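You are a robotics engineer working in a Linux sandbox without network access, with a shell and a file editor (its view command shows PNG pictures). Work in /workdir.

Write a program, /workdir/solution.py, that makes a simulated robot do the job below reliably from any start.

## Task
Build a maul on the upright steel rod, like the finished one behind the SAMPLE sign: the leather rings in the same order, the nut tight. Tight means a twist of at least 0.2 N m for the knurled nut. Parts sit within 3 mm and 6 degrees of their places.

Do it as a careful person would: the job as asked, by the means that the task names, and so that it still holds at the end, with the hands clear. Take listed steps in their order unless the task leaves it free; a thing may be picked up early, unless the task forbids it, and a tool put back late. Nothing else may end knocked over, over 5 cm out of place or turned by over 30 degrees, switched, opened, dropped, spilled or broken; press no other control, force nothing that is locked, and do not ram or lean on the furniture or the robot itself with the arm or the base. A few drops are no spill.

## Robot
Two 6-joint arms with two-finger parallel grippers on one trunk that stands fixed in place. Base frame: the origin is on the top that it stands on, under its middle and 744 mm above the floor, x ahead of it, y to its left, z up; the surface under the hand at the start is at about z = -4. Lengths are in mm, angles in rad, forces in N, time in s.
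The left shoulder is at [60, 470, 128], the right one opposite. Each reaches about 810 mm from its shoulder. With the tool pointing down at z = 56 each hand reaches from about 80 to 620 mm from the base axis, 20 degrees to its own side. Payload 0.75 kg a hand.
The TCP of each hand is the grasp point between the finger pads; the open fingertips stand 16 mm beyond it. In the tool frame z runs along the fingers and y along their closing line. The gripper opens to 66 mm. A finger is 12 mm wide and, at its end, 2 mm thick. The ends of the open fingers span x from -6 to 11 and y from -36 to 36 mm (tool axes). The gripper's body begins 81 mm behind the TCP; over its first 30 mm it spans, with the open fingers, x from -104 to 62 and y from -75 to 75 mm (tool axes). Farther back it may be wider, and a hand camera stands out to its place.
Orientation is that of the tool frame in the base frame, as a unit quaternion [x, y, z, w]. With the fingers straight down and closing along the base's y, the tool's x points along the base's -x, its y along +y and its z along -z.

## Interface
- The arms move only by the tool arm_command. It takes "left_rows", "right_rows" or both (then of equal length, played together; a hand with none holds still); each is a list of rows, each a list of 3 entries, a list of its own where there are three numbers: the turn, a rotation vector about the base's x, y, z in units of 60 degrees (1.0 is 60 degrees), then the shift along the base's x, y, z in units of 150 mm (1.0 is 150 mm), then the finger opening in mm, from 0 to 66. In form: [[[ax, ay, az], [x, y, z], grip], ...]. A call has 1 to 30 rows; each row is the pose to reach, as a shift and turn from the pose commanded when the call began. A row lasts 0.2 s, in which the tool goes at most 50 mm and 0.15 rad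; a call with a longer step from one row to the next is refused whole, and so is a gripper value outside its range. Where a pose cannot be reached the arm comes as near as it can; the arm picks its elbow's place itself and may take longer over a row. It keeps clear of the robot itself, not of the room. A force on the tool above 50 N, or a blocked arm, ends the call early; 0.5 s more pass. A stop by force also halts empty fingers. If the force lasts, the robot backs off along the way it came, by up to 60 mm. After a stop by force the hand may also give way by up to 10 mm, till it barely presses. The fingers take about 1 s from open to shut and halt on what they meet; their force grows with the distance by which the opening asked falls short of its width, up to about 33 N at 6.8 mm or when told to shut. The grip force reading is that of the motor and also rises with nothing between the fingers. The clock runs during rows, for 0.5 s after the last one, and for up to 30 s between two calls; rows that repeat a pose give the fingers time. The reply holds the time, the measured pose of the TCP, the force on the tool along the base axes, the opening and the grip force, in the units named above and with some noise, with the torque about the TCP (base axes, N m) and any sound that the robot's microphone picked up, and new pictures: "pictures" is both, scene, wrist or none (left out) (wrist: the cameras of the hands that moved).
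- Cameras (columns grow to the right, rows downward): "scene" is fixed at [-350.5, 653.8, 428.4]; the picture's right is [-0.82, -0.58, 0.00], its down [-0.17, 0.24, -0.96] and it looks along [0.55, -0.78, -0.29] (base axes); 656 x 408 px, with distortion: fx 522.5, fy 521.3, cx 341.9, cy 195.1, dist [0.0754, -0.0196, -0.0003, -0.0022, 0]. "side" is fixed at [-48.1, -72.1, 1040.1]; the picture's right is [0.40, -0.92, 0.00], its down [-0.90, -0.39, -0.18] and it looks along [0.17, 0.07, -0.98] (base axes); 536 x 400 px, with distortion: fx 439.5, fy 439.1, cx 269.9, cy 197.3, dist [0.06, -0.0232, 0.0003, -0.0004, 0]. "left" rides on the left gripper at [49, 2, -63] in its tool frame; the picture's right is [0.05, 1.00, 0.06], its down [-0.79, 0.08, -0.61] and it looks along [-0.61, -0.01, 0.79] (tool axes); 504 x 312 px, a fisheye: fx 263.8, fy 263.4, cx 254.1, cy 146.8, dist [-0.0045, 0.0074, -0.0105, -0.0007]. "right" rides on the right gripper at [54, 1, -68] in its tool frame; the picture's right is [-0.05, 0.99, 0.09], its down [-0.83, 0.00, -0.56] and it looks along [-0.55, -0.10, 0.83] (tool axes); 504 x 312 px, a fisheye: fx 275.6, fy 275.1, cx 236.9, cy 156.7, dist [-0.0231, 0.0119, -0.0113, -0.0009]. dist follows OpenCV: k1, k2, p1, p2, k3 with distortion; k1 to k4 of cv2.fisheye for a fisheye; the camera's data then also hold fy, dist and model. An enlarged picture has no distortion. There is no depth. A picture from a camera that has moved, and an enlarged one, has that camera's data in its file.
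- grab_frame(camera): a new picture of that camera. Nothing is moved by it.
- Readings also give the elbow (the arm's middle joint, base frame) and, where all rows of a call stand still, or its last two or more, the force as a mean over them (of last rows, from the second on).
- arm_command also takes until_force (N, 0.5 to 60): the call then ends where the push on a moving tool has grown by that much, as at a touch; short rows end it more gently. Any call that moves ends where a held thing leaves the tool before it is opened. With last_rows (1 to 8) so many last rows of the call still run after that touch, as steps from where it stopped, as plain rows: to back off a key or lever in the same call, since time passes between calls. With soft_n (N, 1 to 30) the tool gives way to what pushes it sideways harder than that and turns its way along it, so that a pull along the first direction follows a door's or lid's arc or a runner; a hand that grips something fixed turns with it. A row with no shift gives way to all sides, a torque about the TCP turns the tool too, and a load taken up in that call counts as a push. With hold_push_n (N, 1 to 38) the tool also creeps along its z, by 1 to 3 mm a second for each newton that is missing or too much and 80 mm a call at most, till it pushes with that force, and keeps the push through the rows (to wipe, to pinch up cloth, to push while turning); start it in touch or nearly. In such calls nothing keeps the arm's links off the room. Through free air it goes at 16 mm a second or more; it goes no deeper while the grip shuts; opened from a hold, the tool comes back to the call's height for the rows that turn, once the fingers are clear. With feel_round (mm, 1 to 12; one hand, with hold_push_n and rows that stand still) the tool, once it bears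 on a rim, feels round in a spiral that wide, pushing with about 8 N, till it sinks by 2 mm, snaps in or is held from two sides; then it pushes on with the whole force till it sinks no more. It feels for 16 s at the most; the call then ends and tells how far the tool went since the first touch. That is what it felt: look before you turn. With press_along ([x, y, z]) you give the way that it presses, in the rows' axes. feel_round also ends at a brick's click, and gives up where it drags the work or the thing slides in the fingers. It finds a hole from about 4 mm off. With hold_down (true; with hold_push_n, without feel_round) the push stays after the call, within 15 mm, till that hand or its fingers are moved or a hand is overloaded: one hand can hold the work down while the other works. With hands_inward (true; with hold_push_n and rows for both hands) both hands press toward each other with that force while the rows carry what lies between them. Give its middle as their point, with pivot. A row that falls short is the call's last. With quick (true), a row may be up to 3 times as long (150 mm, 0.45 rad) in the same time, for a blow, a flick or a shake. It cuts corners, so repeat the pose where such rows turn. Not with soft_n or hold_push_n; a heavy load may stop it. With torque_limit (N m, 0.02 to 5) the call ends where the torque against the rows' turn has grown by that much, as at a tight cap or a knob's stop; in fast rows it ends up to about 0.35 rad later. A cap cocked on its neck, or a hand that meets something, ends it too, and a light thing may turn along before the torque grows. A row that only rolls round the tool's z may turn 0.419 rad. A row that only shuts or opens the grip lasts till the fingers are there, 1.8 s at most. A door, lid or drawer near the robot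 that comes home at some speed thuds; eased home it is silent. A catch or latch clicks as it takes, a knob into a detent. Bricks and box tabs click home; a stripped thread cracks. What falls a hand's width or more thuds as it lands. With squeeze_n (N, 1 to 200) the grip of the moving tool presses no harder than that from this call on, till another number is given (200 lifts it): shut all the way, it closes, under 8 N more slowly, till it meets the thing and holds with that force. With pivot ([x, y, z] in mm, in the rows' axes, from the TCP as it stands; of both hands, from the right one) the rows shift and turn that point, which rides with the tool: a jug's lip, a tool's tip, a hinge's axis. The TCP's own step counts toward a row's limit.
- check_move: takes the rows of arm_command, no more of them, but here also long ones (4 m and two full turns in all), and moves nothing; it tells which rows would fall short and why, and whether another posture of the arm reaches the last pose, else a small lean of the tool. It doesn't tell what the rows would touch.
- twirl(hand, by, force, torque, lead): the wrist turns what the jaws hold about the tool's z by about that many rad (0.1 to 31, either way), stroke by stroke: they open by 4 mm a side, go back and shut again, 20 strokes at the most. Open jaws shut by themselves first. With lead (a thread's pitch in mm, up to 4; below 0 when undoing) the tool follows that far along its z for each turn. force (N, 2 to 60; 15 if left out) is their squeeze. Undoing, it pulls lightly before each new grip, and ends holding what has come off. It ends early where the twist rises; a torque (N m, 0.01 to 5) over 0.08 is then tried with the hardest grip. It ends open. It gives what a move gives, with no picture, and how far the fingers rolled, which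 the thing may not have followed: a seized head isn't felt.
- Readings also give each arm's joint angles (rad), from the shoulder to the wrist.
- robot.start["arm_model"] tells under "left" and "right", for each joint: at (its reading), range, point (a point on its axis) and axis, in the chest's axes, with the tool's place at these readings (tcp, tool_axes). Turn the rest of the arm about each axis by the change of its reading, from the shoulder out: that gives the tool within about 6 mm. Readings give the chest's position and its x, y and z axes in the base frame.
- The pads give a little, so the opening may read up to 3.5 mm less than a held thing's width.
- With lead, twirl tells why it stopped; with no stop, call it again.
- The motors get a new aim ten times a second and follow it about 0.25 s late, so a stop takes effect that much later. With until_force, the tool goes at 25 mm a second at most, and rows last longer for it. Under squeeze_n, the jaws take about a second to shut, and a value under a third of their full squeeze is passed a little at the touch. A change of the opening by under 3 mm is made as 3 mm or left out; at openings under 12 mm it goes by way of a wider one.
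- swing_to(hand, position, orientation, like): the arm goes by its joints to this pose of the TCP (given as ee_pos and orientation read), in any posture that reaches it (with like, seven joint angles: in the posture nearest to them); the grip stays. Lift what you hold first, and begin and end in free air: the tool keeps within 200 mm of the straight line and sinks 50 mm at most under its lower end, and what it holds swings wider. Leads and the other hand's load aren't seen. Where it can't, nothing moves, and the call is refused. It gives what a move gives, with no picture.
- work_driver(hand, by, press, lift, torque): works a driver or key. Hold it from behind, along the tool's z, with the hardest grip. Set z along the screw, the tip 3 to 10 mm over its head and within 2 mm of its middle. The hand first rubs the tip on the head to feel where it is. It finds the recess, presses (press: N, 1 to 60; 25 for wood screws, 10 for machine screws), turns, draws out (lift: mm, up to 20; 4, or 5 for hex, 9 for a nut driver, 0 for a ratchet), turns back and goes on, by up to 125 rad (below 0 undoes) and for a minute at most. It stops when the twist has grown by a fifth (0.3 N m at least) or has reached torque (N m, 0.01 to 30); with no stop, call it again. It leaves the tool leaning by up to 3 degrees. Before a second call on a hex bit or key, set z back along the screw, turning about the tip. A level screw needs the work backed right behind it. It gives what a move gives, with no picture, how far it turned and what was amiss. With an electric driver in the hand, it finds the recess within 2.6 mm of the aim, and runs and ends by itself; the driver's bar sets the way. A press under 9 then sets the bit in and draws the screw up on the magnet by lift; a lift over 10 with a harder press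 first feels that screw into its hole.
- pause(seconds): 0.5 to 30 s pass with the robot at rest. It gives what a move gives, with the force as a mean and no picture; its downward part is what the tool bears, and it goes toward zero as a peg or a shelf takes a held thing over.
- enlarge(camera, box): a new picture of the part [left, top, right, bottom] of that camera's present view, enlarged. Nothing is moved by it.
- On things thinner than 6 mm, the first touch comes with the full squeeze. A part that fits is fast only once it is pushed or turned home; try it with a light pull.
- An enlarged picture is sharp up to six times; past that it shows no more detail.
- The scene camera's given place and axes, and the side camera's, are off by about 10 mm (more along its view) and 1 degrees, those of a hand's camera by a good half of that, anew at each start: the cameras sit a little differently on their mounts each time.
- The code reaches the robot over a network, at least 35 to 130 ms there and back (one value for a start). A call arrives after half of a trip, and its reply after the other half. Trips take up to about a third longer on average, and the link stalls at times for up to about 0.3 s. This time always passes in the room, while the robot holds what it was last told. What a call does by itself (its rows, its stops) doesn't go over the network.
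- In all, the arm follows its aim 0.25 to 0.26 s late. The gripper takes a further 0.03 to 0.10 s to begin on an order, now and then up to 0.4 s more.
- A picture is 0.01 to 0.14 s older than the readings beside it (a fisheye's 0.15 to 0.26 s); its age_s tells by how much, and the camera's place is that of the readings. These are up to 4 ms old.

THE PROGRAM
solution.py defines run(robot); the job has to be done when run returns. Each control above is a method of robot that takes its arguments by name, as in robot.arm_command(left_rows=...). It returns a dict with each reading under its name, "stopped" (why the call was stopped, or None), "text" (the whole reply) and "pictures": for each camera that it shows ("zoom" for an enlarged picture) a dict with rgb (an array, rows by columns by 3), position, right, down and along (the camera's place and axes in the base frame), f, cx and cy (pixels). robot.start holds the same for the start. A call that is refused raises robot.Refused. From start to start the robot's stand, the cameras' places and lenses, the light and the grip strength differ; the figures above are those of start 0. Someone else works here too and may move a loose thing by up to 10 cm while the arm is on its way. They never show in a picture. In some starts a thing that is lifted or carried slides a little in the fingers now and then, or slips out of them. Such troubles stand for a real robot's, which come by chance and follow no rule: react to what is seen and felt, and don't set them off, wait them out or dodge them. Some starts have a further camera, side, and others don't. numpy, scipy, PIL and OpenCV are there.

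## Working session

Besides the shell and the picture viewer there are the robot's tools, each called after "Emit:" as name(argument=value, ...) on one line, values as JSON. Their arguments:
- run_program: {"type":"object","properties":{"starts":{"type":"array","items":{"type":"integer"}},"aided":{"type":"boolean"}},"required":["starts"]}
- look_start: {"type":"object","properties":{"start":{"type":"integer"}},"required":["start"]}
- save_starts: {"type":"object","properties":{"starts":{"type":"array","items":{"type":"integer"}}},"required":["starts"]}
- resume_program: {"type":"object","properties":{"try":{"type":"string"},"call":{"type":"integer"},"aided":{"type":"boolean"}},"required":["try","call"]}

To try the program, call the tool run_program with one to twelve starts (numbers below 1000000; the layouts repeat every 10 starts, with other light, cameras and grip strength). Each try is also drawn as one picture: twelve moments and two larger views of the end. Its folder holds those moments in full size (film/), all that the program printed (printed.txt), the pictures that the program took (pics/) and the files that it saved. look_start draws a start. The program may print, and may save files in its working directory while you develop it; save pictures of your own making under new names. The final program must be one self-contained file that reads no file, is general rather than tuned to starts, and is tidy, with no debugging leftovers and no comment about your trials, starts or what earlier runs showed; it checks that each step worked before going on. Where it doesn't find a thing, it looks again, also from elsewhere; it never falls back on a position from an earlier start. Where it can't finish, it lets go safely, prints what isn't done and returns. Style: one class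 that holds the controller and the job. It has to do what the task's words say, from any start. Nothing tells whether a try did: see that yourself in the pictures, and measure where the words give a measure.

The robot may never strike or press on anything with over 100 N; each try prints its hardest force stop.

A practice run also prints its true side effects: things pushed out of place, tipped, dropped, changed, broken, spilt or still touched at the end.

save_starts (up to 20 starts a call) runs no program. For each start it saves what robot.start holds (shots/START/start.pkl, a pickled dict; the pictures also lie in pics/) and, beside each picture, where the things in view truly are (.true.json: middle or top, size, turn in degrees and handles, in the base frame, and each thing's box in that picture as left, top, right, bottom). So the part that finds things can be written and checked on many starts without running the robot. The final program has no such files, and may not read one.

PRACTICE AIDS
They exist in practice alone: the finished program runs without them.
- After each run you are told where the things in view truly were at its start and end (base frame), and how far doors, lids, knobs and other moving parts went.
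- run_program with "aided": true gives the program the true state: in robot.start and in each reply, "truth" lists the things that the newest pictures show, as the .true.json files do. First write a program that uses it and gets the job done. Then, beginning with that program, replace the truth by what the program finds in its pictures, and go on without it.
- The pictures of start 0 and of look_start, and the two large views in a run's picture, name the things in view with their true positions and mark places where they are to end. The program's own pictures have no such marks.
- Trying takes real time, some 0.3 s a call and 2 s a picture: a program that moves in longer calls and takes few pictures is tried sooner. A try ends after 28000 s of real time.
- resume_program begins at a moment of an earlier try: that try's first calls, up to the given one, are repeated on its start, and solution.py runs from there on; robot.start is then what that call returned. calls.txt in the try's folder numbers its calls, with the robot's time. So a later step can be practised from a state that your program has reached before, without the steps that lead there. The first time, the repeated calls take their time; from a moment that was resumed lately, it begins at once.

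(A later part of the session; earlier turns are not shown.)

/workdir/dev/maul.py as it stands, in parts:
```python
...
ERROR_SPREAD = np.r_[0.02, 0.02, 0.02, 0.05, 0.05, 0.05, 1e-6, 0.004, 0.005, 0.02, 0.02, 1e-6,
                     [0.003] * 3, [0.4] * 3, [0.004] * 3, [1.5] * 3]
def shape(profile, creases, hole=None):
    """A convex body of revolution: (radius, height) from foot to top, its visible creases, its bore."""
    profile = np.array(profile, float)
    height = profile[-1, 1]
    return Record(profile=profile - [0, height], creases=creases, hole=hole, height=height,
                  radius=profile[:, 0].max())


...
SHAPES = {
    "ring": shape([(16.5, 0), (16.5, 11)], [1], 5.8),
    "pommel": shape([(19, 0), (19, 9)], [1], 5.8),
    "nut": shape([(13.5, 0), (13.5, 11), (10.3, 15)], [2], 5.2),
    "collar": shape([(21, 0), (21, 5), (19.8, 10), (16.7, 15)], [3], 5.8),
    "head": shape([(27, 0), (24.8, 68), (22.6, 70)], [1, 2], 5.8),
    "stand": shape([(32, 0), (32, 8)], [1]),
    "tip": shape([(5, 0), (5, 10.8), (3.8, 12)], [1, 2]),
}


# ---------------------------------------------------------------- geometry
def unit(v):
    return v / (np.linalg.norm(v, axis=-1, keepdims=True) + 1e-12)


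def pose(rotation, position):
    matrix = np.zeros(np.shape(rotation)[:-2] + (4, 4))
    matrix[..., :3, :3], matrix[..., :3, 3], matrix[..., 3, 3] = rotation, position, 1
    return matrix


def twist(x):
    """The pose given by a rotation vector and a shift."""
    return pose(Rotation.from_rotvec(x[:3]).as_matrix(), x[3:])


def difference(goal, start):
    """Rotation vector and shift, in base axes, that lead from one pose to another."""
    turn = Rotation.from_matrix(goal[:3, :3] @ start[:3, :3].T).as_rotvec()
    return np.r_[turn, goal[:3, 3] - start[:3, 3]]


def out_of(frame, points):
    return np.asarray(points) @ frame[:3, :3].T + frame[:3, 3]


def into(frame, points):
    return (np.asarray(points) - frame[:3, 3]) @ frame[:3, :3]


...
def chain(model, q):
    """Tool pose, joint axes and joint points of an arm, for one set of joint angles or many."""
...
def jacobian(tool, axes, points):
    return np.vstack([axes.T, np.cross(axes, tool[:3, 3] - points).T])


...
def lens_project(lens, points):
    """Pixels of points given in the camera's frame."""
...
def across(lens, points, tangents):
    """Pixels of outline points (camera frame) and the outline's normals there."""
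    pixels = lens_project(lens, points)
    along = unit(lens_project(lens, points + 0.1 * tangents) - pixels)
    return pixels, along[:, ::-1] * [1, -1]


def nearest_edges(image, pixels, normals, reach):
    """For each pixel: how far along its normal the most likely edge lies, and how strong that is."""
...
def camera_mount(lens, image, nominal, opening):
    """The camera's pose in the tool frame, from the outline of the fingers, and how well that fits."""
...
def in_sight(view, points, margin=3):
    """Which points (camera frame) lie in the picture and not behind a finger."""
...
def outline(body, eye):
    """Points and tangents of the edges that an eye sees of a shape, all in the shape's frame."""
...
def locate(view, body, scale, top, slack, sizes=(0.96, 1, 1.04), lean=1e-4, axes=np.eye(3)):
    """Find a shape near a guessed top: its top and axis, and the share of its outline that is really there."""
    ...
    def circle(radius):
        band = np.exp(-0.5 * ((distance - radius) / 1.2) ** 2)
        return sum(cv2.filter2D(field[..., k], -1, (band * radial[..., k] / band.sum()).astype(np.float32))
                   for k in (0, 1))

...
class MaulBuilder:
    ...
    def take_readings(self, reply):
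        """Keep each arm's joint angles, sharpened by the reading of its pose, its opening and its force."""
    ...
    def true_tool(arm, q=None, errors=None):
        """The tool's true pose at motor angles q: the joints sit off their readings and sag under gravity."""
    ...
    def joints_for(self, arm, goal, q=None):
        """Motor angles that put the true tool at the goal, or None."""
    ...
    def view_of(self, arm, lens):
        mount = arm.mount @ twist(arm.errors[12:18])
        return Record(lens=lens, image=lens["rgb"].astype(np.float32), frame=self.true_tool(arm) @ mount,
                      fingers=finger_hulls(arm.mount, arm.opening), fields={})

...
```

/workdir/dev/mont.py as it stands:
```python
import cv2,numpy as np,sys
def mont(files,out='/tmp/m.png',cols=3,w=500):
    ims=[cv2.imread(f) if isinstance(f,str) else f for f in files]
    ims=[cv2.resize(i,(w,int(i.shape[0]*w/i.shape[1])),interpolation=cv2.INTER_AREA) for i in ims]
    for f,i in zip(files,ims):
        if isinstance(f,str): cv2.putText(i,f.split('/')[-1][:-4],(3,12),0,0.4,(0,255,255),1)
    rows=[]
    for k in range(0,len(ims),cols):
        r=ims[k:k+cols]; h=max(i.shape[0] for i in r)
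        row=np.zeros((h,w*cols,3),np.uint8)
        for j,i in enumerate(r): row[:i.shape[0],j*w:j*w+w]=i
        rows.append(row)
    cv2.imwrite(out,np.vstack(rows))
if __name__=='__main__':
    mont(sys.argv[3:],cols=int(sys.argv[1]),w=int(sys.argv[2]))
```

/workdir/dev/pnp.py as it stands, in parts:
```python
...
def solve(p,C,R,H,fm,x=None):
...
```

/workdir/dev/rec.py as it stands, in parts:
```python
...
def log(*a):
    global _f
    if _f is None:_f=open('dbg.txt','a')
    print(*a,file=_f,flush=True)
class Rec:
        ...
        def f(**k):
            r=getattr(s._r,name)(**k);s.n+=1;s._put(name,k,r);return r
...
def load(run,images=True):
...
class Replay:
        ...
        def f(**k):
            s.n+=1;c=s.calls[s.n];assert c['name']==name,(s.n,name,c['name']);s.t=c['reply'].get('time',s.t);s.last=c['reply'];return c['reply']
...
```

Emit:
run_program(starts=[0,9,3,6], aided=true)

```text
start 0: the program crashed; ended at 1 s after 1 calls; force stops 0; side effects: none; picture: runs/006_start0/film.png
truly, at the start (base frame, mm): maul head middle [141.0, -193.0, 42.0], turned 124.0 degrees; brass collar middle [56.0, -152.0, 13.0], turned -1.0 degrees; black leather ring middle [208.0, 119.0, 11.0], turned -89.0 degrees; tan leather ring middle [281.0, 106.0, 11.0], turned 172.0 degrees; undyed leather ring middle [307.0, 233.0, 11.0], turned -13.0 degrees; undyed leather ring middle [154.0, 214.0, 11.0], turned 173.0 degrees; tan leather ring middle [226.0, 258.0, 11.0], turned 93.0 degrees; black leather ring middle [140.0, 129.0, 11.0], turned -125.0 degrees; tan leather ring middle [174.0, 271.0, 11.0], turned 37.0 degrees; tan leather ring middle [230.0, 171.0, 11.0], turned 113.0 degrees; black leather ring middle [296.0,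 172.0, 11.0], turned -70.0 degrees; steel pommel middle [82.0, -81.0, 10.0], turned -57.0 degrees; knurled nut middle [142.0, -120.0, 13.0], turned 61.0 degrees; finished maul middle [274.0, -76.0, 120.0], turned -105.0 degrees; maul rod middle [134.0, 27.0, 118.0], turned -105.0 degrees; maul job board middle [206.0, 7.0, 12.0], turned -105.0 degrees
truly, at the end (base frame, mm): maul head middle [141.0, -193.0, 42.0], turned 124.0 degrees; brass collar middle [56.0, -152.0, 13.0], turned -1.0 degrees; black leather ring middle [208.0, 119.0, 11.0], turned -89.0 degrees; tan leather ring middle [281.0, 106.0, 11.0], turned 172.0 degrees; undyed leather ring middle [307.0, 233.0, 11.0], turned -13.0 degrees; undyed leather ring middle [154.0, 214.0, 11.0], turned 173.0 degrees; tan leather ring middle [226.0, 258.0, 11.0], turned 93.0 degrees; black leather ring middle [140.0, 129.0, 11.0], turned -125.0 degrees; tan leather ring middle [174.0, 271.0, 11.0], turned 37.0 degrees; tan leather ring middle [230.0, 171.0, 11.0], turned 113.0 degrees; black leather ring middle [296.0, 172.0, 11.0], turned -70.0 degrees; steel pommel middle [82.0, -81.0, 10.0], turned -57.0 degrees; knurled nut middle [142.0, -120.0, 13.0], turned 61.0 degrees; finished maul middle [274.0, -76.0, 120.0], turned -105.0 degrees; maul rod middle [134.0, 27.0, 118.0], turned -105.0 degrees; maul job board middle [206.0, 7.0, 12.0], turned -105.0 degrees
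Traceback (most recent call last):
  File "solution.py", line 11, in run
    p=b.true_tool(a);p[2,3]=320;b.move(a,p)
                                ~~~~~~^^^^^
  File "/workdir/dev/maul.py", line 433, in move
    raise RuntimeError(f"the {arm.name} hand cannot reach {goal[:3, 3].round()}")
RuntimeError: the right hand cannot reach [283. -53. 320.]

start 9: the program ran to its end; ended at 99 s after 147 calls; force stops 0; side effects: none; picture: runs/006_start9/film.png
truly, at the start (base frame, mm): maul head middle [163.0, -272.0, 35.0], turned 85.0 degrees; brass collar middle [93.0, -241.0, 10.0], turned 23.0 degrees; black leather ring middle [221.0, 50.0, 8.0], turned -17.0 degrees; tan leather ring middle [285.0, 111.0, 8.0], turned 114.0 degrees; undyed leather ring middle [144.0, 56.0, 8.0], turned -114.0 degrees; undyed leather ring middle [127.0, -8.0, 8.0], turned 106.0 degrees; tan leather ring middle [178.0, 123.0, 8.0], turned -167.0 degrees; black leather ring middle [262.0, -18.0, 8.0], turned -145.0 degrees; tan leather ring middle [276.0, 48.0, 8.0], turned 152.0 degrees; tan leather ring middle [207.0, -1.0, 8.0], turned 5.0 degrees; black leather ring middle [228.0, 105.0, 8.0], turned -71.0 degrees; steel pommel middle [82.0, -168.0, 7.0], turned -139.0 degrees; knurled nut middle [154.0, -204.0, 10.0], turned -36.0 degrees; finished maul middle [259.0, -164.0, 104.0], turned -104.0 degrees; glue bottle middle [353.0, -375.0, 82.0], turned 158.0 degrees; maul rod middle [134.0, -76.0, 103.0], turned -104.0 degrees
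truly, at the end (base frame, mm): maul head middle [163.0, -272.0, 35.0], turned 85.0 degrees; brass collar middle [93.0, -241.0, 10.0], turned 23.0 degrees; black leather ring middle [221.0, 50.0, 8.0], turned -17.0 degrees; tan leather ring middle [285.0, 111.0, 8.0], turned 114.0 degrees; undyed leather ring middle [144.0, 56.0, 8.0], turned -114.0 degrees; undyed leather ring middle [127.0, -8.0, 8.0], turned 106.0 degrees; tan leather ring middle [178.0, 123.0, 8.0], turned -167.0 degrees; black leather ring middle [262.0, -18.0, 8.0], turned -145.0 degrees; tan leather ring middle [276.0, 48.0, 8.0], turned 152.0 degrees; tan leather ring middle [207.0, -1.0, 8.0], turned 5.0 degrees; black leather ring middle [228.0, 105.0, 8.0], turned -71.0 degrees; steel pommel middle [82.0, -168.0, 7.0], turned -139.0 degrees; knurled nut middle [154.0, -204.0, 10.0], turned -36.0 degrees; glue bottle middle [353.0, -375.0, 82.0], turned 158.0 degrees; finished maul middle [259.0, -164.0, 104.0], turned -104.0 degrees; blue flannel middle [275.0, 344.0, 14.0], its own corners [[320.0, 325.0, -5.0], [253.0, 269.0, 3.0], [172.0, 317.0, -3.0], [308.0, 437.0, -5.0]], 23% lying open

start 3: the program ran to its end; ended at 103 s after 154 calls; force stops 0; side effects: none; picture: runs/006_start3/film.png
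truly, at the start (base frame, mm): maul head middle [222.0, -178.0, 44.0], turned -96.0 degrees; brass collar middle [130.0, -121.0, 14.0], turned -27.0 degrees; black leather ring middle [269.0, 222.0, 12.0], turned 160.0 degrees; tan leather ring middle [342.0, 258.0, 12.0], turned -105.0 degrees; undyed leather ring middle [339.0, 202.0, 12.0], turned 125.0 degrees; undyed leather ring middle [218.0, 230.0, 12.0], turned -64.0 degrees; tan leather ring middle [332.0, 142.0, 12.0], turned -156.0 degrees; black leather ring middle [269.0, 308.0, 12.0], turned 108.0 degrees; tan leather ring middle [202.0, 302.0, 12.0], turned -112.0 degrees; tan leather ring middle [190.0, 166.0, 12.0], turned -57.0 degrees; black leather ring middle [270.0, 169.0, 12.0], turned 50.0 degrees; steel pommel middle [156.0, -53.0, 11.0], turned -151.0 degrees; knurled nut middle [230.0, -56.0, 14.0], turned -168.0 degrees; maul rod middle [193.0, 62.0, 121.0], turned -100.0 degrees; finished maul middle [343.0, -30.0, 123.0], turned -100.0 degrees; granite stamping slab middle [435.0, -481.0, 22.0], turned -96.0 degrees
truly, at the end (base frame, mm): maul head middle [222.0, -178.0, 44.0], turned -96.0 degrees; brass collar middle [130.0, -121.0, 14.0], turned -27.0 degrees; black leather ring middle [269.0, 222.0, 12.0], turned 160.0 degrees; tan leather ring middle [342.0, 258.0, 12.0], turned -105.0 degrees; undyed leather ring middle [339.0, 202.0, 12.0], turned 125.0 degrees; undyed leather ring middle [218.0, 230.0, 12.0], turned -64.0 degrees; tan leather ring middle [332.0, 142.0, 12.0], turned -156.0 degrees; black leather ring middle [269.0, 308.0, 12.0], turned 108.0 degrees; tan leather ring middle [202.0, 302.0, 12.0], turned -112.0 degrees; tan leather ring middle [190.0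, 166.0, 12.0], turned -57.0 degrees; black leather ring middle [270.0, 169.0, 12.0], turned 50.0 degrees; steel pommel middle [156.0, -53.0, 11.0], turned -151.0 degrees; knurled nut middle [230.0, -56.0, 14.0], turned -168.0 degrees; blue flannel middle [318.0, 488.0, 17.0], its own corners [[364.0, 472.0, -3.0], [301.0, 412.0, 5.0], [216.0, 455.0, -1.0], [344.0, 583.0, -3.0]], 23% lying open; maul rod middle [193.0, 62.0, 121.0], turned -100.0 degrees; granite stamping slab middle [435.0, -481.0, 22.0], turned -96.0 degrees

start 6: the program crashed; ended at 0 s after 0 calls; force stops 0; side effects: none; picture: runs/006_start6/film.png
truly, at the start (base frame, mm): maul head middle [165.0, -283.0, 34.0], turned -171.0 degrees; brass collar middle [102.0, -245.0, 7.0], turned 158.0 degrees; black leather ring middle [236.0, 123.0, 5.0], turned 98.0 degrees; tan leather ring middle [160.0, 148.0, 5.0], turned 144.0 degrees; undyed leather ring middle [291.0, 141.0, 5.0], turned 23.0 degrees; undyed leather ring middle [271.0, 6.0, 5.0], turned 12.0 degrees; tan leather ring middle [222.0, 63.0, 5.0], turned 152.0 degrees; black leather ring middle [213.0, 11.0, 5.0], turned -135.0 degrees; tan leather ring middle [290.0, 52.0, 5.0], turned -95.0 degrees; tan leather ring middle [147.0, 100.0, 5.0], turned -61.0 degrees; black leather ring middle [149.0, 38.0, 5.0], turned 167.0 degrees; steel pommel middle [89.0, -168.0, 4.0], turned -87.0 degrees; knurled nut middle [168.0, -175.0, 7.0], turned -172.0 degrees; finished maul middle [274.0, -159.0, 106.0], turned -102.0 degrees; maul rod middle [140.0, -70.0, 105.0], turned -102.0 degrees; maul job board middle [207.0, -84.0, 6.0], turned -102.0 degrees
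truly, at the end (base frame, mm): maul head middle [165.0, -283.0, 34.0], turned -171.0 degrees; brass collar middle [102.0, -245.0, 7.0], turned 158.0 degrees; black leather ring middle [236.0, 123.0, 5.0], turned 98.0 degrees; tan leather ring middle [160.0, 148.0, 5.0], turned 144.0 degrees; undyed leather ring middle [291.0, 141.0, 5.0], turned 23.0 degrees; undyed leather ring middle [271.0, 6.0, 5.0], turned 12.0 degrees; tan leather ring middle [222.0, 63.0, 5.0], turned 152.0 degrees; black leather ring middle [213.0, 11.0, 5.0], turned -135.0 degrees; tan leather ring middle [290.0, 52.0, 5.0], turned -95.0 degrees; tan leather ring middle [147.0, 100.0, 5.0], turned -61.0 degrees; black leather ring middle [149.0, 38.0, 5.0], turned 167.0 degrees; steel pommel middle [89.0, -168.0, 4.0], turned -87.0 degrees; knurled nut middle [168.0, -175.0, 7.0], turned -172.0 degrees; finished maul middle [274.0, -159.0, 106.0], turned -102.0 degrees; maul rod middle [140.0, -70.0, 105.0], turned -102.0 degrees; maul job board middle [207.0, -84.0, 6.0], turned -102.0 degrees
Traceback (most recent call last):
  File "solution.py", line 11, in run
    p=b.true_tool(a);p[2,3]=320;b.move(a,p)
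                                ~~~~~~^^^^^
  File "/workdir/dev/maul.py", line 433, in move
    raise RuntimeError(f"the {arm.name} hand cannot reach {goal[:3, 3].round()}")
RuntimeError: the left hand cannot reach [286.  42. 320.]
```

```bash
cd /workdir; grep -E '^(left|right|unre)' runs/006_start0/dbg.txt; ls runs/006_start0/pics | wc -l; du -sh runs; df -h /workdir | tail -1
```

```text
8
249M	runs
/dev/vda        252G  1.7G   80G   3% /grep: runs/006_start0/dbg.txt: No such file or directory
```

```bash
cd /workdir && grep -E '^(left|right|unre)' runs/006_start3/dbg.txt | cut -c1-120 | sed -n '1,9p'; cat >> dev/maul.py <<'E'

    # ------------------------------------------------------------ the map of the board

    def top_of(self, thing):
        return np.r_[thing.xy, self.board + self.scale * TOP_HEIGHT[thing.kind]]

    def note(self, arm, thing, found):
        self.sightings.append(Record(arm=arm, q=arm.q, thing=thing, ray=found.ray, size=found.size))

    def calibrate(self):
        """Solve for the arms' errors, the board's height, the things' scale and places from all sightings."""
        things = list({id(s.thing): s.thing for s in self.sightings}.values())
        number = {id(thing): k for k, thing in enumerate(things)}
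        heights, groups = np.array([TOP_HEIGHT[thing.kind] for thing in things]), []
        for k, arm in enumerate(self.arms):
            own = [(s.q, number[id(s.thing)], s.ray, s.size) for s in self.sightings if s.arm is arm]
            if own:
                q, which, rays, sizes = map(np.array, zip(*own))
                groups.append((k, *np.unique(q, axis=0, return_inverse=True), which, rays, sizes))

        def unpack(x):
            errors, (board, scale), places = np.split(x, [2 * len(ERROR_SPREAD), 2 * len(ERROR_SPREAD) + 2])
            return errors.reshape(2, -1) * ERROR_SPREAD, board, scale, places.reshape(-1, 2)

        def misfit(x):
            errors, board, scale, places = unpack(x)
            tops, parts = np.c_[places, board + scale * heights], []
            for k, q, shot, which, rays, sizes in groups:
                arm = self.arms[k]
                cameras = (self.true_tool(arm, q, errors[k]) @ arm.mount @ twist(errors[k, 12:18]))[shot.ravel()]
                local = np.einsum("ni,nij->nj", tops[which] - cameras[:, :3, 3], cameras[:, :3, :3])
                distance = np.linalg.norm(local, axis=1)
                miss = np.c_[np.cross(unit(local), unit(rays)) / (0.0006 + 0.15 / distance[:, None]),
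                             np.log(distance / scale / np.linalg.norm(rays, axis=1)) / (0.003 + 0.3 / sizes)]
                square = (miss ** 2).sum(1, keepdims=True) / 9 + 1e-9
                parts.append((miss * np.sqrt(np.log1p(square) / square) ** softness).ravel())
            return np.concatenate([(errors / ERROR_SPREAD).ravel(), [(board - 4) / 8, (scale - 1) / 0.06], *parts])

        x = np.concatenate([*(arm.errors / ERROR_SPREAD for arm in self.arms), [self.board, self.scale],
                            *(thing.xy for thing in things)])
        for softness in (0.6, 1.0):
            x = least_squares(misfit, x, x_scale="jac", max_nfev=12, ftol=1e-3).x
        errors, self.board, self.scale, places = unpack(x)
        for arm, own in zip(self.arms, errors):
            arm.errors = own
        for thing, xy in zip(things, places):
            thing.xy = xy
E
python3 - <<'E'
s=open('/workdir/dev/maul.py').read()
s=s.replace('''[1, 2]),
}
''','''[1, 2]),
}
TOP_HEIGHT = {kind: body.height for kind, body in SHAPES.items()} | {"tip": 214.0}
''')
open('/workdir/dev/maul.py','w').write(s)
E
cat > dev/an1.py <<'E'
import sys; sys.path.insert(0,'/workdir/dev')
from maul import *
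from rec import *
from mont import mont
def draw(v,body,scale,place,crop=1.5):
    fr=np.linalg.inv(v.frame)@place;P,_=outline(body,into(fr,np.zeros(3))/scale);px=lens_project(v.lens,out_of(fr,P*scale))
    c=(px.max(0)+px.min(0))/2;h=(px.max(0)-px.min(0)).max()/2*crop;k=150/h
    im=cv2.warpAffine(np.clip(v.image[...,::-1],0,255).astype(np.uint8),np.array([[k,0,150-k*c[0]],[0,k,150-k*c[1]]]),(300,300))
    for u in (px-c)*k+150: cv2.circle(im,tuple((u*8).round().astype(int)),6,(255,0,255),-1,cv2.LINE_AA,3)
    return im
def kind_of(n): return 'stand' if 'rod' in n else n.split()[-1]
def do(run):
    R=Replay(run);b=MaulBuilder(R);TH={}
    for a in b.arms:
        ims=[c['reply']['pictures'][a.name] for c in R.calls if a.name in c['reply']['pictures']]
        a.mount,ok=camera_mount(ims[0],np.mean([i['rgb'] for i in ims[:3]],0).astype(np.float32),a.mount,66)
    for ps,(sl,sz) in enumerate([(30,np.arange(.86,1.15,.04)),(10,(.96,1,1.04)),(4,(1,))]):
        b.sightings=[];out=[];b.take_readings(R.start)
        for c in R.calls[1:]:
            b.take_readings(c['reply'])
            if c['name']!='enlarge' or 'finished' in c['tag'][0]:continue
            a=b.arms[c['args']['camera']=='right'];n,t=c['tag'];k=kind_of(n)
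            key=(k,round(t['centre'][0]/20),round(t['centre'][1]/20))
            th=TH.setdefault(key,Record(kind=k,xy=np.array(t['centre'][:2]),t=t))
            v=b.view_of(a,c['reply']['pictures']['zoom']);f=locate(v,SHAPES[k],b.scale,b.top_of(th),sl,sz)
            out.append((v,th,f,a))
            if f.support>.6 and f.seen>.7:b.note(a,th,f)
        t0=time.time();b.calibrate();print(ps,len(b.sightings),len(out),'board %.1f scale %.4f'%(b.board,b.scale),'%.1fs'%(time.time()-t0))
    for a in b.arms: print(np.degrees(a.errors[:6]),(a.errors/ERROR_SPREAD)[7:11],'mount',np.degrees(a.errors[12:15]),a.errors[15:18],'foot',(a.errors/ERROR_SPREAD)[18:])
    print('true board',th.t['foot_top_z'][0],'xy err',np.mean([t.xy-t.t['centre'][:2] for t in TH.values()],0),np.std([t.xy-t.t['centre'][:2] for t in TH.values()],0))
    for k in SHAPES:
        o=[(f.support,f.score,100*np.log(np.linalg.norm(f.top-v.frame[:3,3])/np.linalg.norm(b.top_of(th)-v.frame[:3,3])),np.linalg.norm(np.cross(unit(f.top-v.frame[:3,3]),b.top_of(th)-f.top))) for v,th,f,a in out if th.kind==k and f.seen>.7]
        if o:print(k,len(o),'support,score,range%,lat',np.median(o,0),np.std(o,0))
    return b,out
if __name__=='__main__':
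    ims=[];S=[]
    for run in sys.argv[1:]:
        b,out=do(run);S.append((b.scale,[(v,th.kind,f,b.top_of(th)) for v,th,f,a in out]))
        for k in SHAPES:
            o=sorted([x for x in out if x[1].kind==k and x[2].seen>.9],key=lambda x:x[0].frame[2,3])[:1]
            ims+=[draw(v,SHAPES[k],b.scale,f.place,1.2) for v,th,f,a in o]
    pickle.dump(S,open('/tmp/S.pkl','wb'));mont(ims,cols=7,w=270)
E
time python3 dev/an1.py runs/006_start3 runs/006_start9
```

```text
left 0 [ 1.67 -2.01 -0.1 ]
left 1 [-0.84  0.82  2.12]
left 2 [ 1.38  0.46 -0.23]
left 3 [ 1.49 -2.18 -5.4 ]
left 4 [-0.59  3.12  3.39] [-0.4   2.6   4.22] [-0.56 -0.1   3.09] [-0.79 -0.02  2.56]
left 5 [-0.1  -2.29 -5.41] [-0.96  0.05 -2.08] [ 0.24  0.07 -1.55] [0.17 0.09 2.58]
left 6 [-0.16 -0.07  5.07] [0.08 0.26 0.96] [-0.55 -0.24  0.77] [-0.23 -0.51 -0.38]
left 7 [-0.28  1.47 -1.77] [ 2.15  0.29 -0.83] [-0.48  0.14  0.23] [ 0.02 -0.52 -1.59]
left 8 [-5.69  1.72 -2.02]
0 72 85 board 6.7 scale 1.0620 0.7s
1 77 85 board 5.1 scale 1.0642 0.5s
2 77 85 board 4.8 scale 1.0637 0.4s
[ 0.51 -0.2   0.46 -0.54  0.16 -1.41] [ 0.26 -0.08  0.27  0.37] mount [ 0.11 -0.23 -0.18] [ 0.1  -0.27 -0.46] foot [-0.79  0.12 -0.21  0.04 -0.4   0.91]
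[ 1.15  0.8  -1.09 -0.85 -0.72 -2.7 ] [-0.26  0.36 -0.23  0.36] mount [ 0.15 -0.03 -0.02] [-0.   -0.2   0.01] foot [ 1.34  0.33  0.21 -0.04  0.4  -0.93]
true board 6.0 xy err [-3.64  0.32] [1.45 1.73]
ring 36 support,score,range%,lat [0.71 0.71 0.05 0.75] [0.07 0.03 0.69 0.35]
pommel 8 support,score,range%,lat [0.76 0.64 0.32 1.07] [0.06 0.02 0.97 0.28]
nut 8 support,score,range%,lat [ 0.55  0.55 -4.8   1.7 ] [0.05 0.03 1.33 0.45]
collar 8 support,score,range%,lat [ 0.86  0.69 -0.29  0.83] [0.06 0.02 0.59 0.28]
head 7 support,score,range%,lat [0.85 0.6  0.12 0.96] [0.03 0.05 0.15 0.21]
stand 13 support,score,range%,lat [ 0.83  0.66 -0.31  1.67] [0.04 0.03 0.19 0.42]
tip 4 support,score,range%,lat [ 0.67  0.49 -1.33  0.7 ] [0.03 0.03 0.04 0.11]
0 40 81 board 3.2 scale 0.9262 0.9s
1 73 81 board 3.3 scale 0.9261 0.7s
2 72 81 board 3.3 scale 0.9266 0.3s
[-0.59  0.08 -0.59  4.09 -1.42  0.02] [-0.02  0.13 -0.43  0.62] mount [ 0.07 -0.04 -0.04] [ 0.08 -0.04 -0.01] foot [-0.14 -0.11  0.04  0.06  0.08 -0.08]
[ 0.28 -0.42  0.12 -2.28  0.76 -4.3 ] [0.4  0.16 0.22 0.58] mount [0.18 0.07 0.07] [-0.31 -0.   -0.09] foot [ 0.3   0.26 -0.04 -0.06 -0.08  0.1 ]
true board 3.0 xy err [-5.29 -9.55] [13.75 13.3 ]
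ring 29 support,score,range%,lat [ 0.71  0.72 -0.1   0.41] [0.08 0.06 0.56 0.18]
pommel 8 support,score,range%,lat [0.79 0.62 1.5  0.31] [0.03 0.03 0.73 0.23]
nut 8 support,score,range%,lat [ 0.55  0.56 -4.71  0.77] [0.19 0.2  2.26 1.09]
collar 8 support,score,range%,lat [0.8  0.72 0.02 0.3 ] [0.06 0.03 0.45 0.13]
head 8 support,score,range%,lat [0.85 0.66 0.12 0.29] [0.05 0.06 0.2  0.12]
stand 14 support,score,range%,lat [ 0.8   0.64 -0.45  0.56] [0.05 0.06 0.17 0.25]
tip 4 support,score,range%,lat [ 0.72  0.53 -0.24  0.32] [0.04 0.01 0.19 0.09]
real	0m16.385s
user	0m18.586s
sys	0m2.213s
```

View /tmp/m.png

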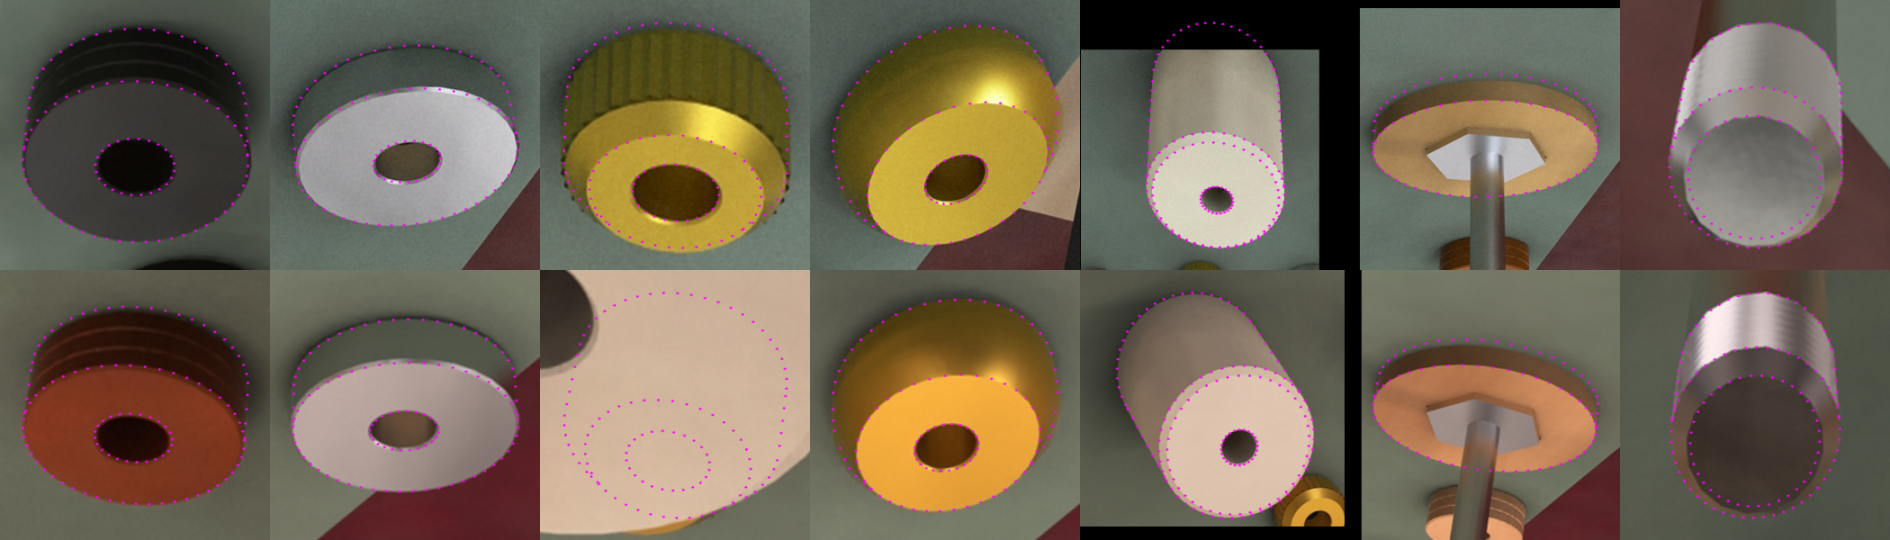

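```bash
cd /workdir && cat > dev/shp.py <<'E'
import sys; sys.path.insert(0,'/workdir/dev')
from an1 import *
S=pickle.load(open('/tmp/S.pkl','rb'))
M={'ring':(lambda p:shape([(16.5-p[0],0),(16.5,p[0]),(16.5,11-p[1]),(16.5-p[1],11)],[2],p[2]),[.4,.3,5.7]),
'pommel':(lambda p:shape([(19-p[0],0),(19,p[0]),(19,9-p[1]),(19-p[1],9)],[2],p[2]),[.5,.7,5.8]),
'nut':(lambda p:shape([(p[0],0),(p[1],p[2]),(p[3],15)],[1,2],p[4]),[13.6,13.2,12,10.5,5.3]),
'collar':(lambda p:shape([(p[0],0),(21,4),(p[1],8),(p[2],12),(p[3],15)],[4],p[4]),[21,20.4,18.8,16.7,5.8]),
'head':(lambda p:shape([(p[0],0),(27,2),(p[1],p[2]),(p[3],70)],[2,3],p[4]),[25.5,24.8,68,22.6,5.8]),
'stand':(lambda p:shape([(p[0],0),(p[0],p[1])],[1]),[32,6]),
'tip':(lambda p:shape([(5,0),(5,p[0]),(p[1],p[0]+p[2])],[1,2]),[10.8,3.8,1.2])}
for k,(mk,p) in M.items():
  for sc,O in S:
    p=np.array(p,float);V=[(v,f.top,t) for v,kk,f,t in O if kk==k and f.seen>.8 and f.score>.4][:14]
    for it in range(4):
        body=mk(p);Fs=[locate(v,body,sc,t,2,(.97,1,1.03)) for v,t,_ in V];E=[]
        for (v,_,_),f in zip(V,Fs):
            fr=np.linalg.inv(v.frame)@f.place;eye=into(fr,np.zeros(3))/sc;P,T=outline(body,eye)
            c=out_of(fr,P*sc);px,n=across(v.lens,c,T@fr[:3,:3].T);o,st=nearest_edges(v.image,px,n,max(2.5,f.size/(12 if it<2 else 30)))
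            J=[]
            for j in range(len(p)):
                q=p.copy();q[j]+=.02;P2,T2=outline(mk(q),eye);i=np.linalg.norm(P[:,None]-P2[None],axis=2).argmin(1);d=P2[i]-P;d-=T*(d*T).sum(1)[:,None]
                d[np.linalg.norm(d,axis=1)>.06]=0
                J.append(((lens_project(v.lens,out_of(fr,(P+d)*sc))-px)*n).sum(1)/.02)
            Jt=np.array([((lens_project(v.lens,c+.01*e)-px)*n).sum(1)/.01 for e in np.eye(3)]).T
            w=np.sqrt((st>5)*in_sight(v,c)/(1+(o/max(1,f.size/(25 if it<2 else 80)))**2))
            A=np.array(J).T*w[:,None];B=Jt*w[:,None];y=o*w;Pj=np.eye(len(y))-B@np.linalg.pinv(B);E.append((Pj@A,Pj@y))
        A=np.vstack([e[0] for e in E]);y=np.concatenate([e[1] for e in E]);p=p+np.linalg.solve(A.T@A+np.eye(len(p))*20,A.T@y);p=np.maximum(p,.05)
    rg=[100*np.log(np.linalg.norm(f.top-v.frame[:3,3])/np.linalg.norm(t-v.frame[:3,3])) for (v,_,t),f in zip(V,Fs)]
    print(k,'%.3f'%sc,p,'sup %.2f range %.2f+-%.2f'%(np.median([f.support for f in Fs]),np.median(rg),np.std(rg)))
E
python3 dev/shp.py
cat > dev/lag.py <<'E'
import sys; sys.path.insert(0,'/workdir/dev')
from maul import *
from rec import *
import matplotlib; matplotlib.use('Agg'); import matplotlib.pyplot as plt
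fig,ax=plt.subplots(2,6,figsize=(18,6))
for ri,run in enumerate(sys.argv[1:]):
  C=load(run,False);b=MaulBuilder(Record(start=C[0]['reply']))
  for a in b.arms:
    b.take_readings(C[0]['reply']);T=chain(a.model,a.q)[0];D=[]
    for c in C[1:]:
        q0=a.q;b.take_readings(c['reply']);rows=c['args'].get(a.name+'_rows')
        if not rows:continue
        Ts=[T]+[pose(Rotation.from_rotvec(np.array(r[0])*np.pi/3).as_matrix()@T[:3,:3],T[:3,3]+np.array(r[1])*150) for r in rows];T=Ts[-1]
        qc=b.joints_for(a,T);qp=b.joints_for(a,Ts[-3])
        if qc is None or qp is None: continue
        e=np.zeros(24);e[6:12]=1e-4;tq=np.linalg.solve(jacobian(*chain(a.model,a.q)),difference(b.true_tool(a,a.q,e),b.true_tool(a)))*1e4
        D.append((qc-a.q,qc-qp,tq))
    D=np.array(D)
    for j in range(6):
        ax[0,j].plot(np.sign(D[:,1,j])*np.sqrt(abs(D[:,1,j])),D[:,0,j],'.');ax[1,j].plot(D[:,2,j],D[:,0,j],'.');ax[0,j].grid(True)
plt.tight_layout();plt.savefig('/tmp/m.png',dpi=90)
E
python3 dev/lag.py runs/006_start3 runs/006_start9
```

```text
ring 1.064 [0.67 0.24 5.68] sup 0.76 range -0.62+-0.57
ring 0.927 [0.72 0.2  5.59] sup 0.86 range -0.58+-0.45
pommel 1.064 [0.41 0.65 5.88] sup 0.86 range -0.56+-1.01
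pommel 0.927 [0.31 0.4  5.85] sup 0.71 range 0.42+-0.71
nut 1.064 [13.99 13.8  12.03 10.99  5.68] sup 0.82 range -1.48+-0.20
nut 0.927 [14.15 14.13 12.11 11.28  5.78] sup 0.87 range 1.70+-0.27
collar 1.064 [20.8  20.89 18.28 16.42  5.8 ] sup 0.89 range -1.62+-0.12
collar 0.927 [20.95 21.17 18.38 16.6   5.79] sup 0.92 range -0.41+-0.18
head 1.064 [25.5  24.58 68.13 22.58  5.47] sup 0.97 range -0.50+-0.15
head 0.927 [25.5  24.61 68.07 22.59  5.47] sup 0.94 range -0.24+-0.15
stand 1.064 [31.99  6.03] sup 0.96 range -0.38+-0.20
stand 0.927 [31.99  6.04] sup 0.95 range -0.42+-0.11
tip 1.064 [10.58  3.98  1.83] sup 0.90 range -2.12+-0.05
tip 0.927 [10.63  3.98  1.82] sup 0.91 range -0.85+-0.21Traceback (most recent call last):
  File "/workdir/dev/lag.py", line 4, in <module>
    import matplotlib; matplotlib.use('Agg'); import matplotlib.pyplot as plt
    ^^^^^^^^^^^^^^^^^
ModuleNotFoundError: No module named 'matplotlib'
```

View /tmp/m.png

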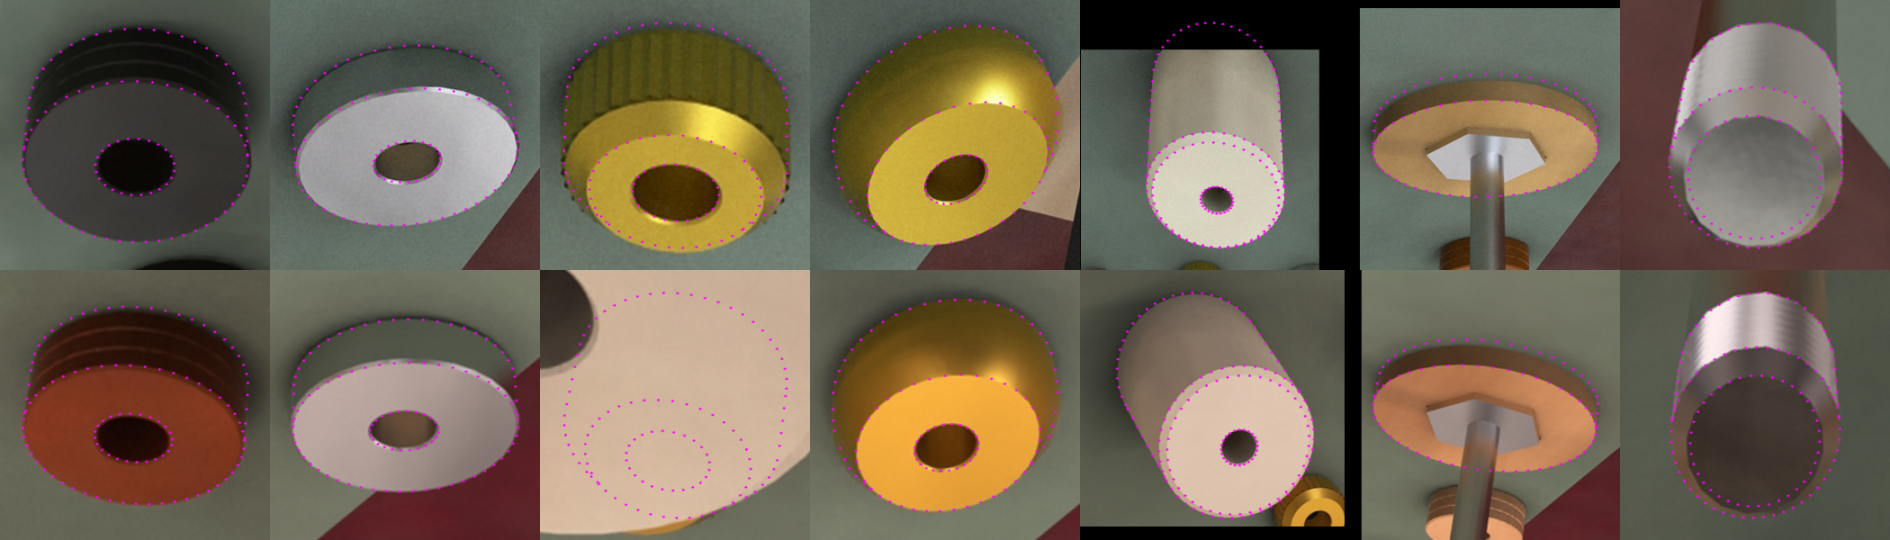

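```bash
cd /workdir && cat >> dev/mont.py <<'E'
def plot(series,title='',w=300,h=240):
    im=np.full((h,w,3),255,np.uint8);X=np.concatenate([s[0] for s in series]);Y=np.concatenate([s[1] for s in series])
    x0,x1,y0,y1=X.min(),X.max()+1e-9,Y.min(),Y.max()+1e-9
    f=lambda x,y:(int(10+(x-x0)/(x1-x0)*(w-20)),int(h-15-(y-y0)/(y1-y0)*(h-35)))
    if y0<0<y1:cv2.line(im,f(x0,0),f(x1,0),(180,180,180))
    if x0<0<x1:cv2.line(im,f(0,y0),f(0,y1),(180,180,180))
    for k,(xs,ys) in enumerate(series):
        for x,y in zip(xs,ys):cv2.circle(im,f(x,y),2,[(255,0,0),(0,0,255),(0,160,0),(0,0,0),(200,0,200),(0,170,220)][k%6],-1)
    cv2.putText(im,f'{title} x[{x0:.3g},{x1:.3g}] y[{y0:.3g},{y1:.3g}]',(2,11),0,.36,(0,0,0));return im
E
python3 - <<'E'
s=open('/workdir/dev/lag.py').read()
s=s.replace("import matplotlib; matplotlib.use('Agg'); import matplotlib.pyplot as plt","from mont import *").replace("fig,ax=plt.subplots(2,6,figsize=(18,6))","P=[[] for _ in range(12)]")
s=s[:s.index("        ax[0,j]")]+"        P[j].append((np.sign(D[:,1,j])*np.sqrt(abs(D[:,1,j])),D[:,0,j]*1e3));P[6+j].append((D[:,2,j].round(3),D[:,0,j]*1e3))\nmont([plot(p) for p in P],cols=6,w=280)\n"
open('/workdir/dev/lag.py','w').write(s)
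s=open('/workdir/dev/maul.py').read()
a=s.index('    "ring": shape');b=s.index('}\nTOP_H')
s=s[:a]+'''    "ring": shape([(15.9, 0), (16.5, 0.6), (16.5, 10.8), (16.3, 11)], [2], 5.65),
    "pommel": shape([(18.6, 0), (19, 0.4), (19, 8.5), (18.5, 9)], [2], 5.85),
    "nut": shape([(14.05, 0), (13.95, 12), (11.1, 15)], [1, 2], 5.7),
    "collar": shape([(21, 0), (21.1, 7.5), (18.6, 12), (16.6, 15)], [3], 5.8),
    "head": shape([(25.5, 0), (27, 2), (24.6, 68.1), (22.6, 70)], [2, 3], 5.5),
    "stand": shape([(32, 0), (32, 6)], [1]),
    "tip": shape([(5.05, 0), (5.05, 10.6), (4.0, 12.4)], [1, 2]),
'''+s[b:]
open('/workdir/dev/maul.py','w').write(s)
E
python3 dev/an1.py runs/006_start3 runs/006_start9 | grep -v '^[01] '; python3 dev/lag.py runs/006_start3 runs/006_start9
```

```text
2 83 85 board 5.2 scale 1.0681 0.4s
[ 0.01 -0.49  0.53 -0.54  0.12 -1.55] [0.18 0.03 0.33 0.31] mount [ 0.09 -0.18 -0.12] [-0.03 -0.45 -0.39] foot [-0.21  0.26 -0.11  0.06 -0.19  0.42]
[ 0.88  0.86 -0.94 -0.84 -0.81 -2.68] [-0.32  0.33 -0.16  0.34] mount [ 0.15 -0.02 -0.01] [-0.1  -0.2  -0.04] foot [ 0.32 -0.19  0.11 -0.06  0.19 -0.45]
true board 6.0 xy err [-1.67  1.85] [1.16 0.52]
ring 36 support,score,range%,lat [0.79 0.71 0.08 0.71] [0.05 0.03 0.37 0.26]
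pommel 8 support,score,range%,lat [0.84 0.62 0.31 0.7 ] [0.07 0.02 0.85 0.32]
nut 7 support,score,range%,lat [0.9  0.68 0.67 0.86] [0.02 0.01 0.12 0.51]
collar 8 support,score,range%,lat [0.89 0.69 0.09 0.62] [0.04 0.03 0.1  0.18]
head 7 support,score,range%,lat [ 0.99  0.62 -0.01  0.65] [0.02 0.05 0.16 0.1 ]
stand 13 support,score,range%,lat [ 0.96  0.66 -0.05  0.99] [0.02 0.04 0.12 0.45]
tip 4 support,score,range%,lat [0.87 0.55 0.08 0.94] [0.05 0.06 0.23 0.06]
2 76 81 board 2.5 scale 0.9296 0.3s
[-0.75  0.25 -0.21  4.06 -1.42 -0.02] [-0.07 -0.15 -0.3   0.52] mount [ 0.08 -0.04 -0.06] [ 0.15 -0.07 -0.02] foot [0.2  0.07 0.08 0.06 0.2  0.21]
[ 0.16 -0.37  0.09 -2.27  0.69 -4.2 ] [0.28 0.3  0.39 0.62] mount [0.2  0.1  0.11] [-0.38 -0.15 -0.02] foot [-0.56  0.26 -0.08 -0.06 -0.2  -0.17]
true board 3.0 xy err [-4.47 -8.6 ] [13.72 12.91]
ring 29 support,score,range%,lat [0.84 0.71 0.   0.25] [0.08 0.06 0.32 0.11]
pommel 8 support,score,range%,lat [0.78 0.6  0.48 0.31] [0.06 0.03 0.78 0.13]
nut 8 support,score,range%,lat [0.87 0.67 0.58 0.39] [0.32 0.25 0.71 1.44]
collar 8 support,score,range%,lat [0.89 0.73 0.08 0.22] [0.04 0.03 0.12 0.15]
head 8 support,score,range%,lat [ 0.99  0.69 -0.01  0.26] [0.04 0.06 0.13 0.18]
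stand 14 support,score,range%,lat [ 0.94  0.63 -0.12  0.41] [0.03 0.05 0.14 0.21]
tip 4 support,score,range%,lat [0.88 0.59 0.11 0.51] [0.01 0.02 0.26 0.05]Traceback (most recent call last):
  File "/workdir/dev/lag.py", line 14, in <module>
    qc=b.joints_for(a,T);qp=b.joints_for(a,Ts[-3])
                                           ~~^^^^
IndexError: list index out of range
```

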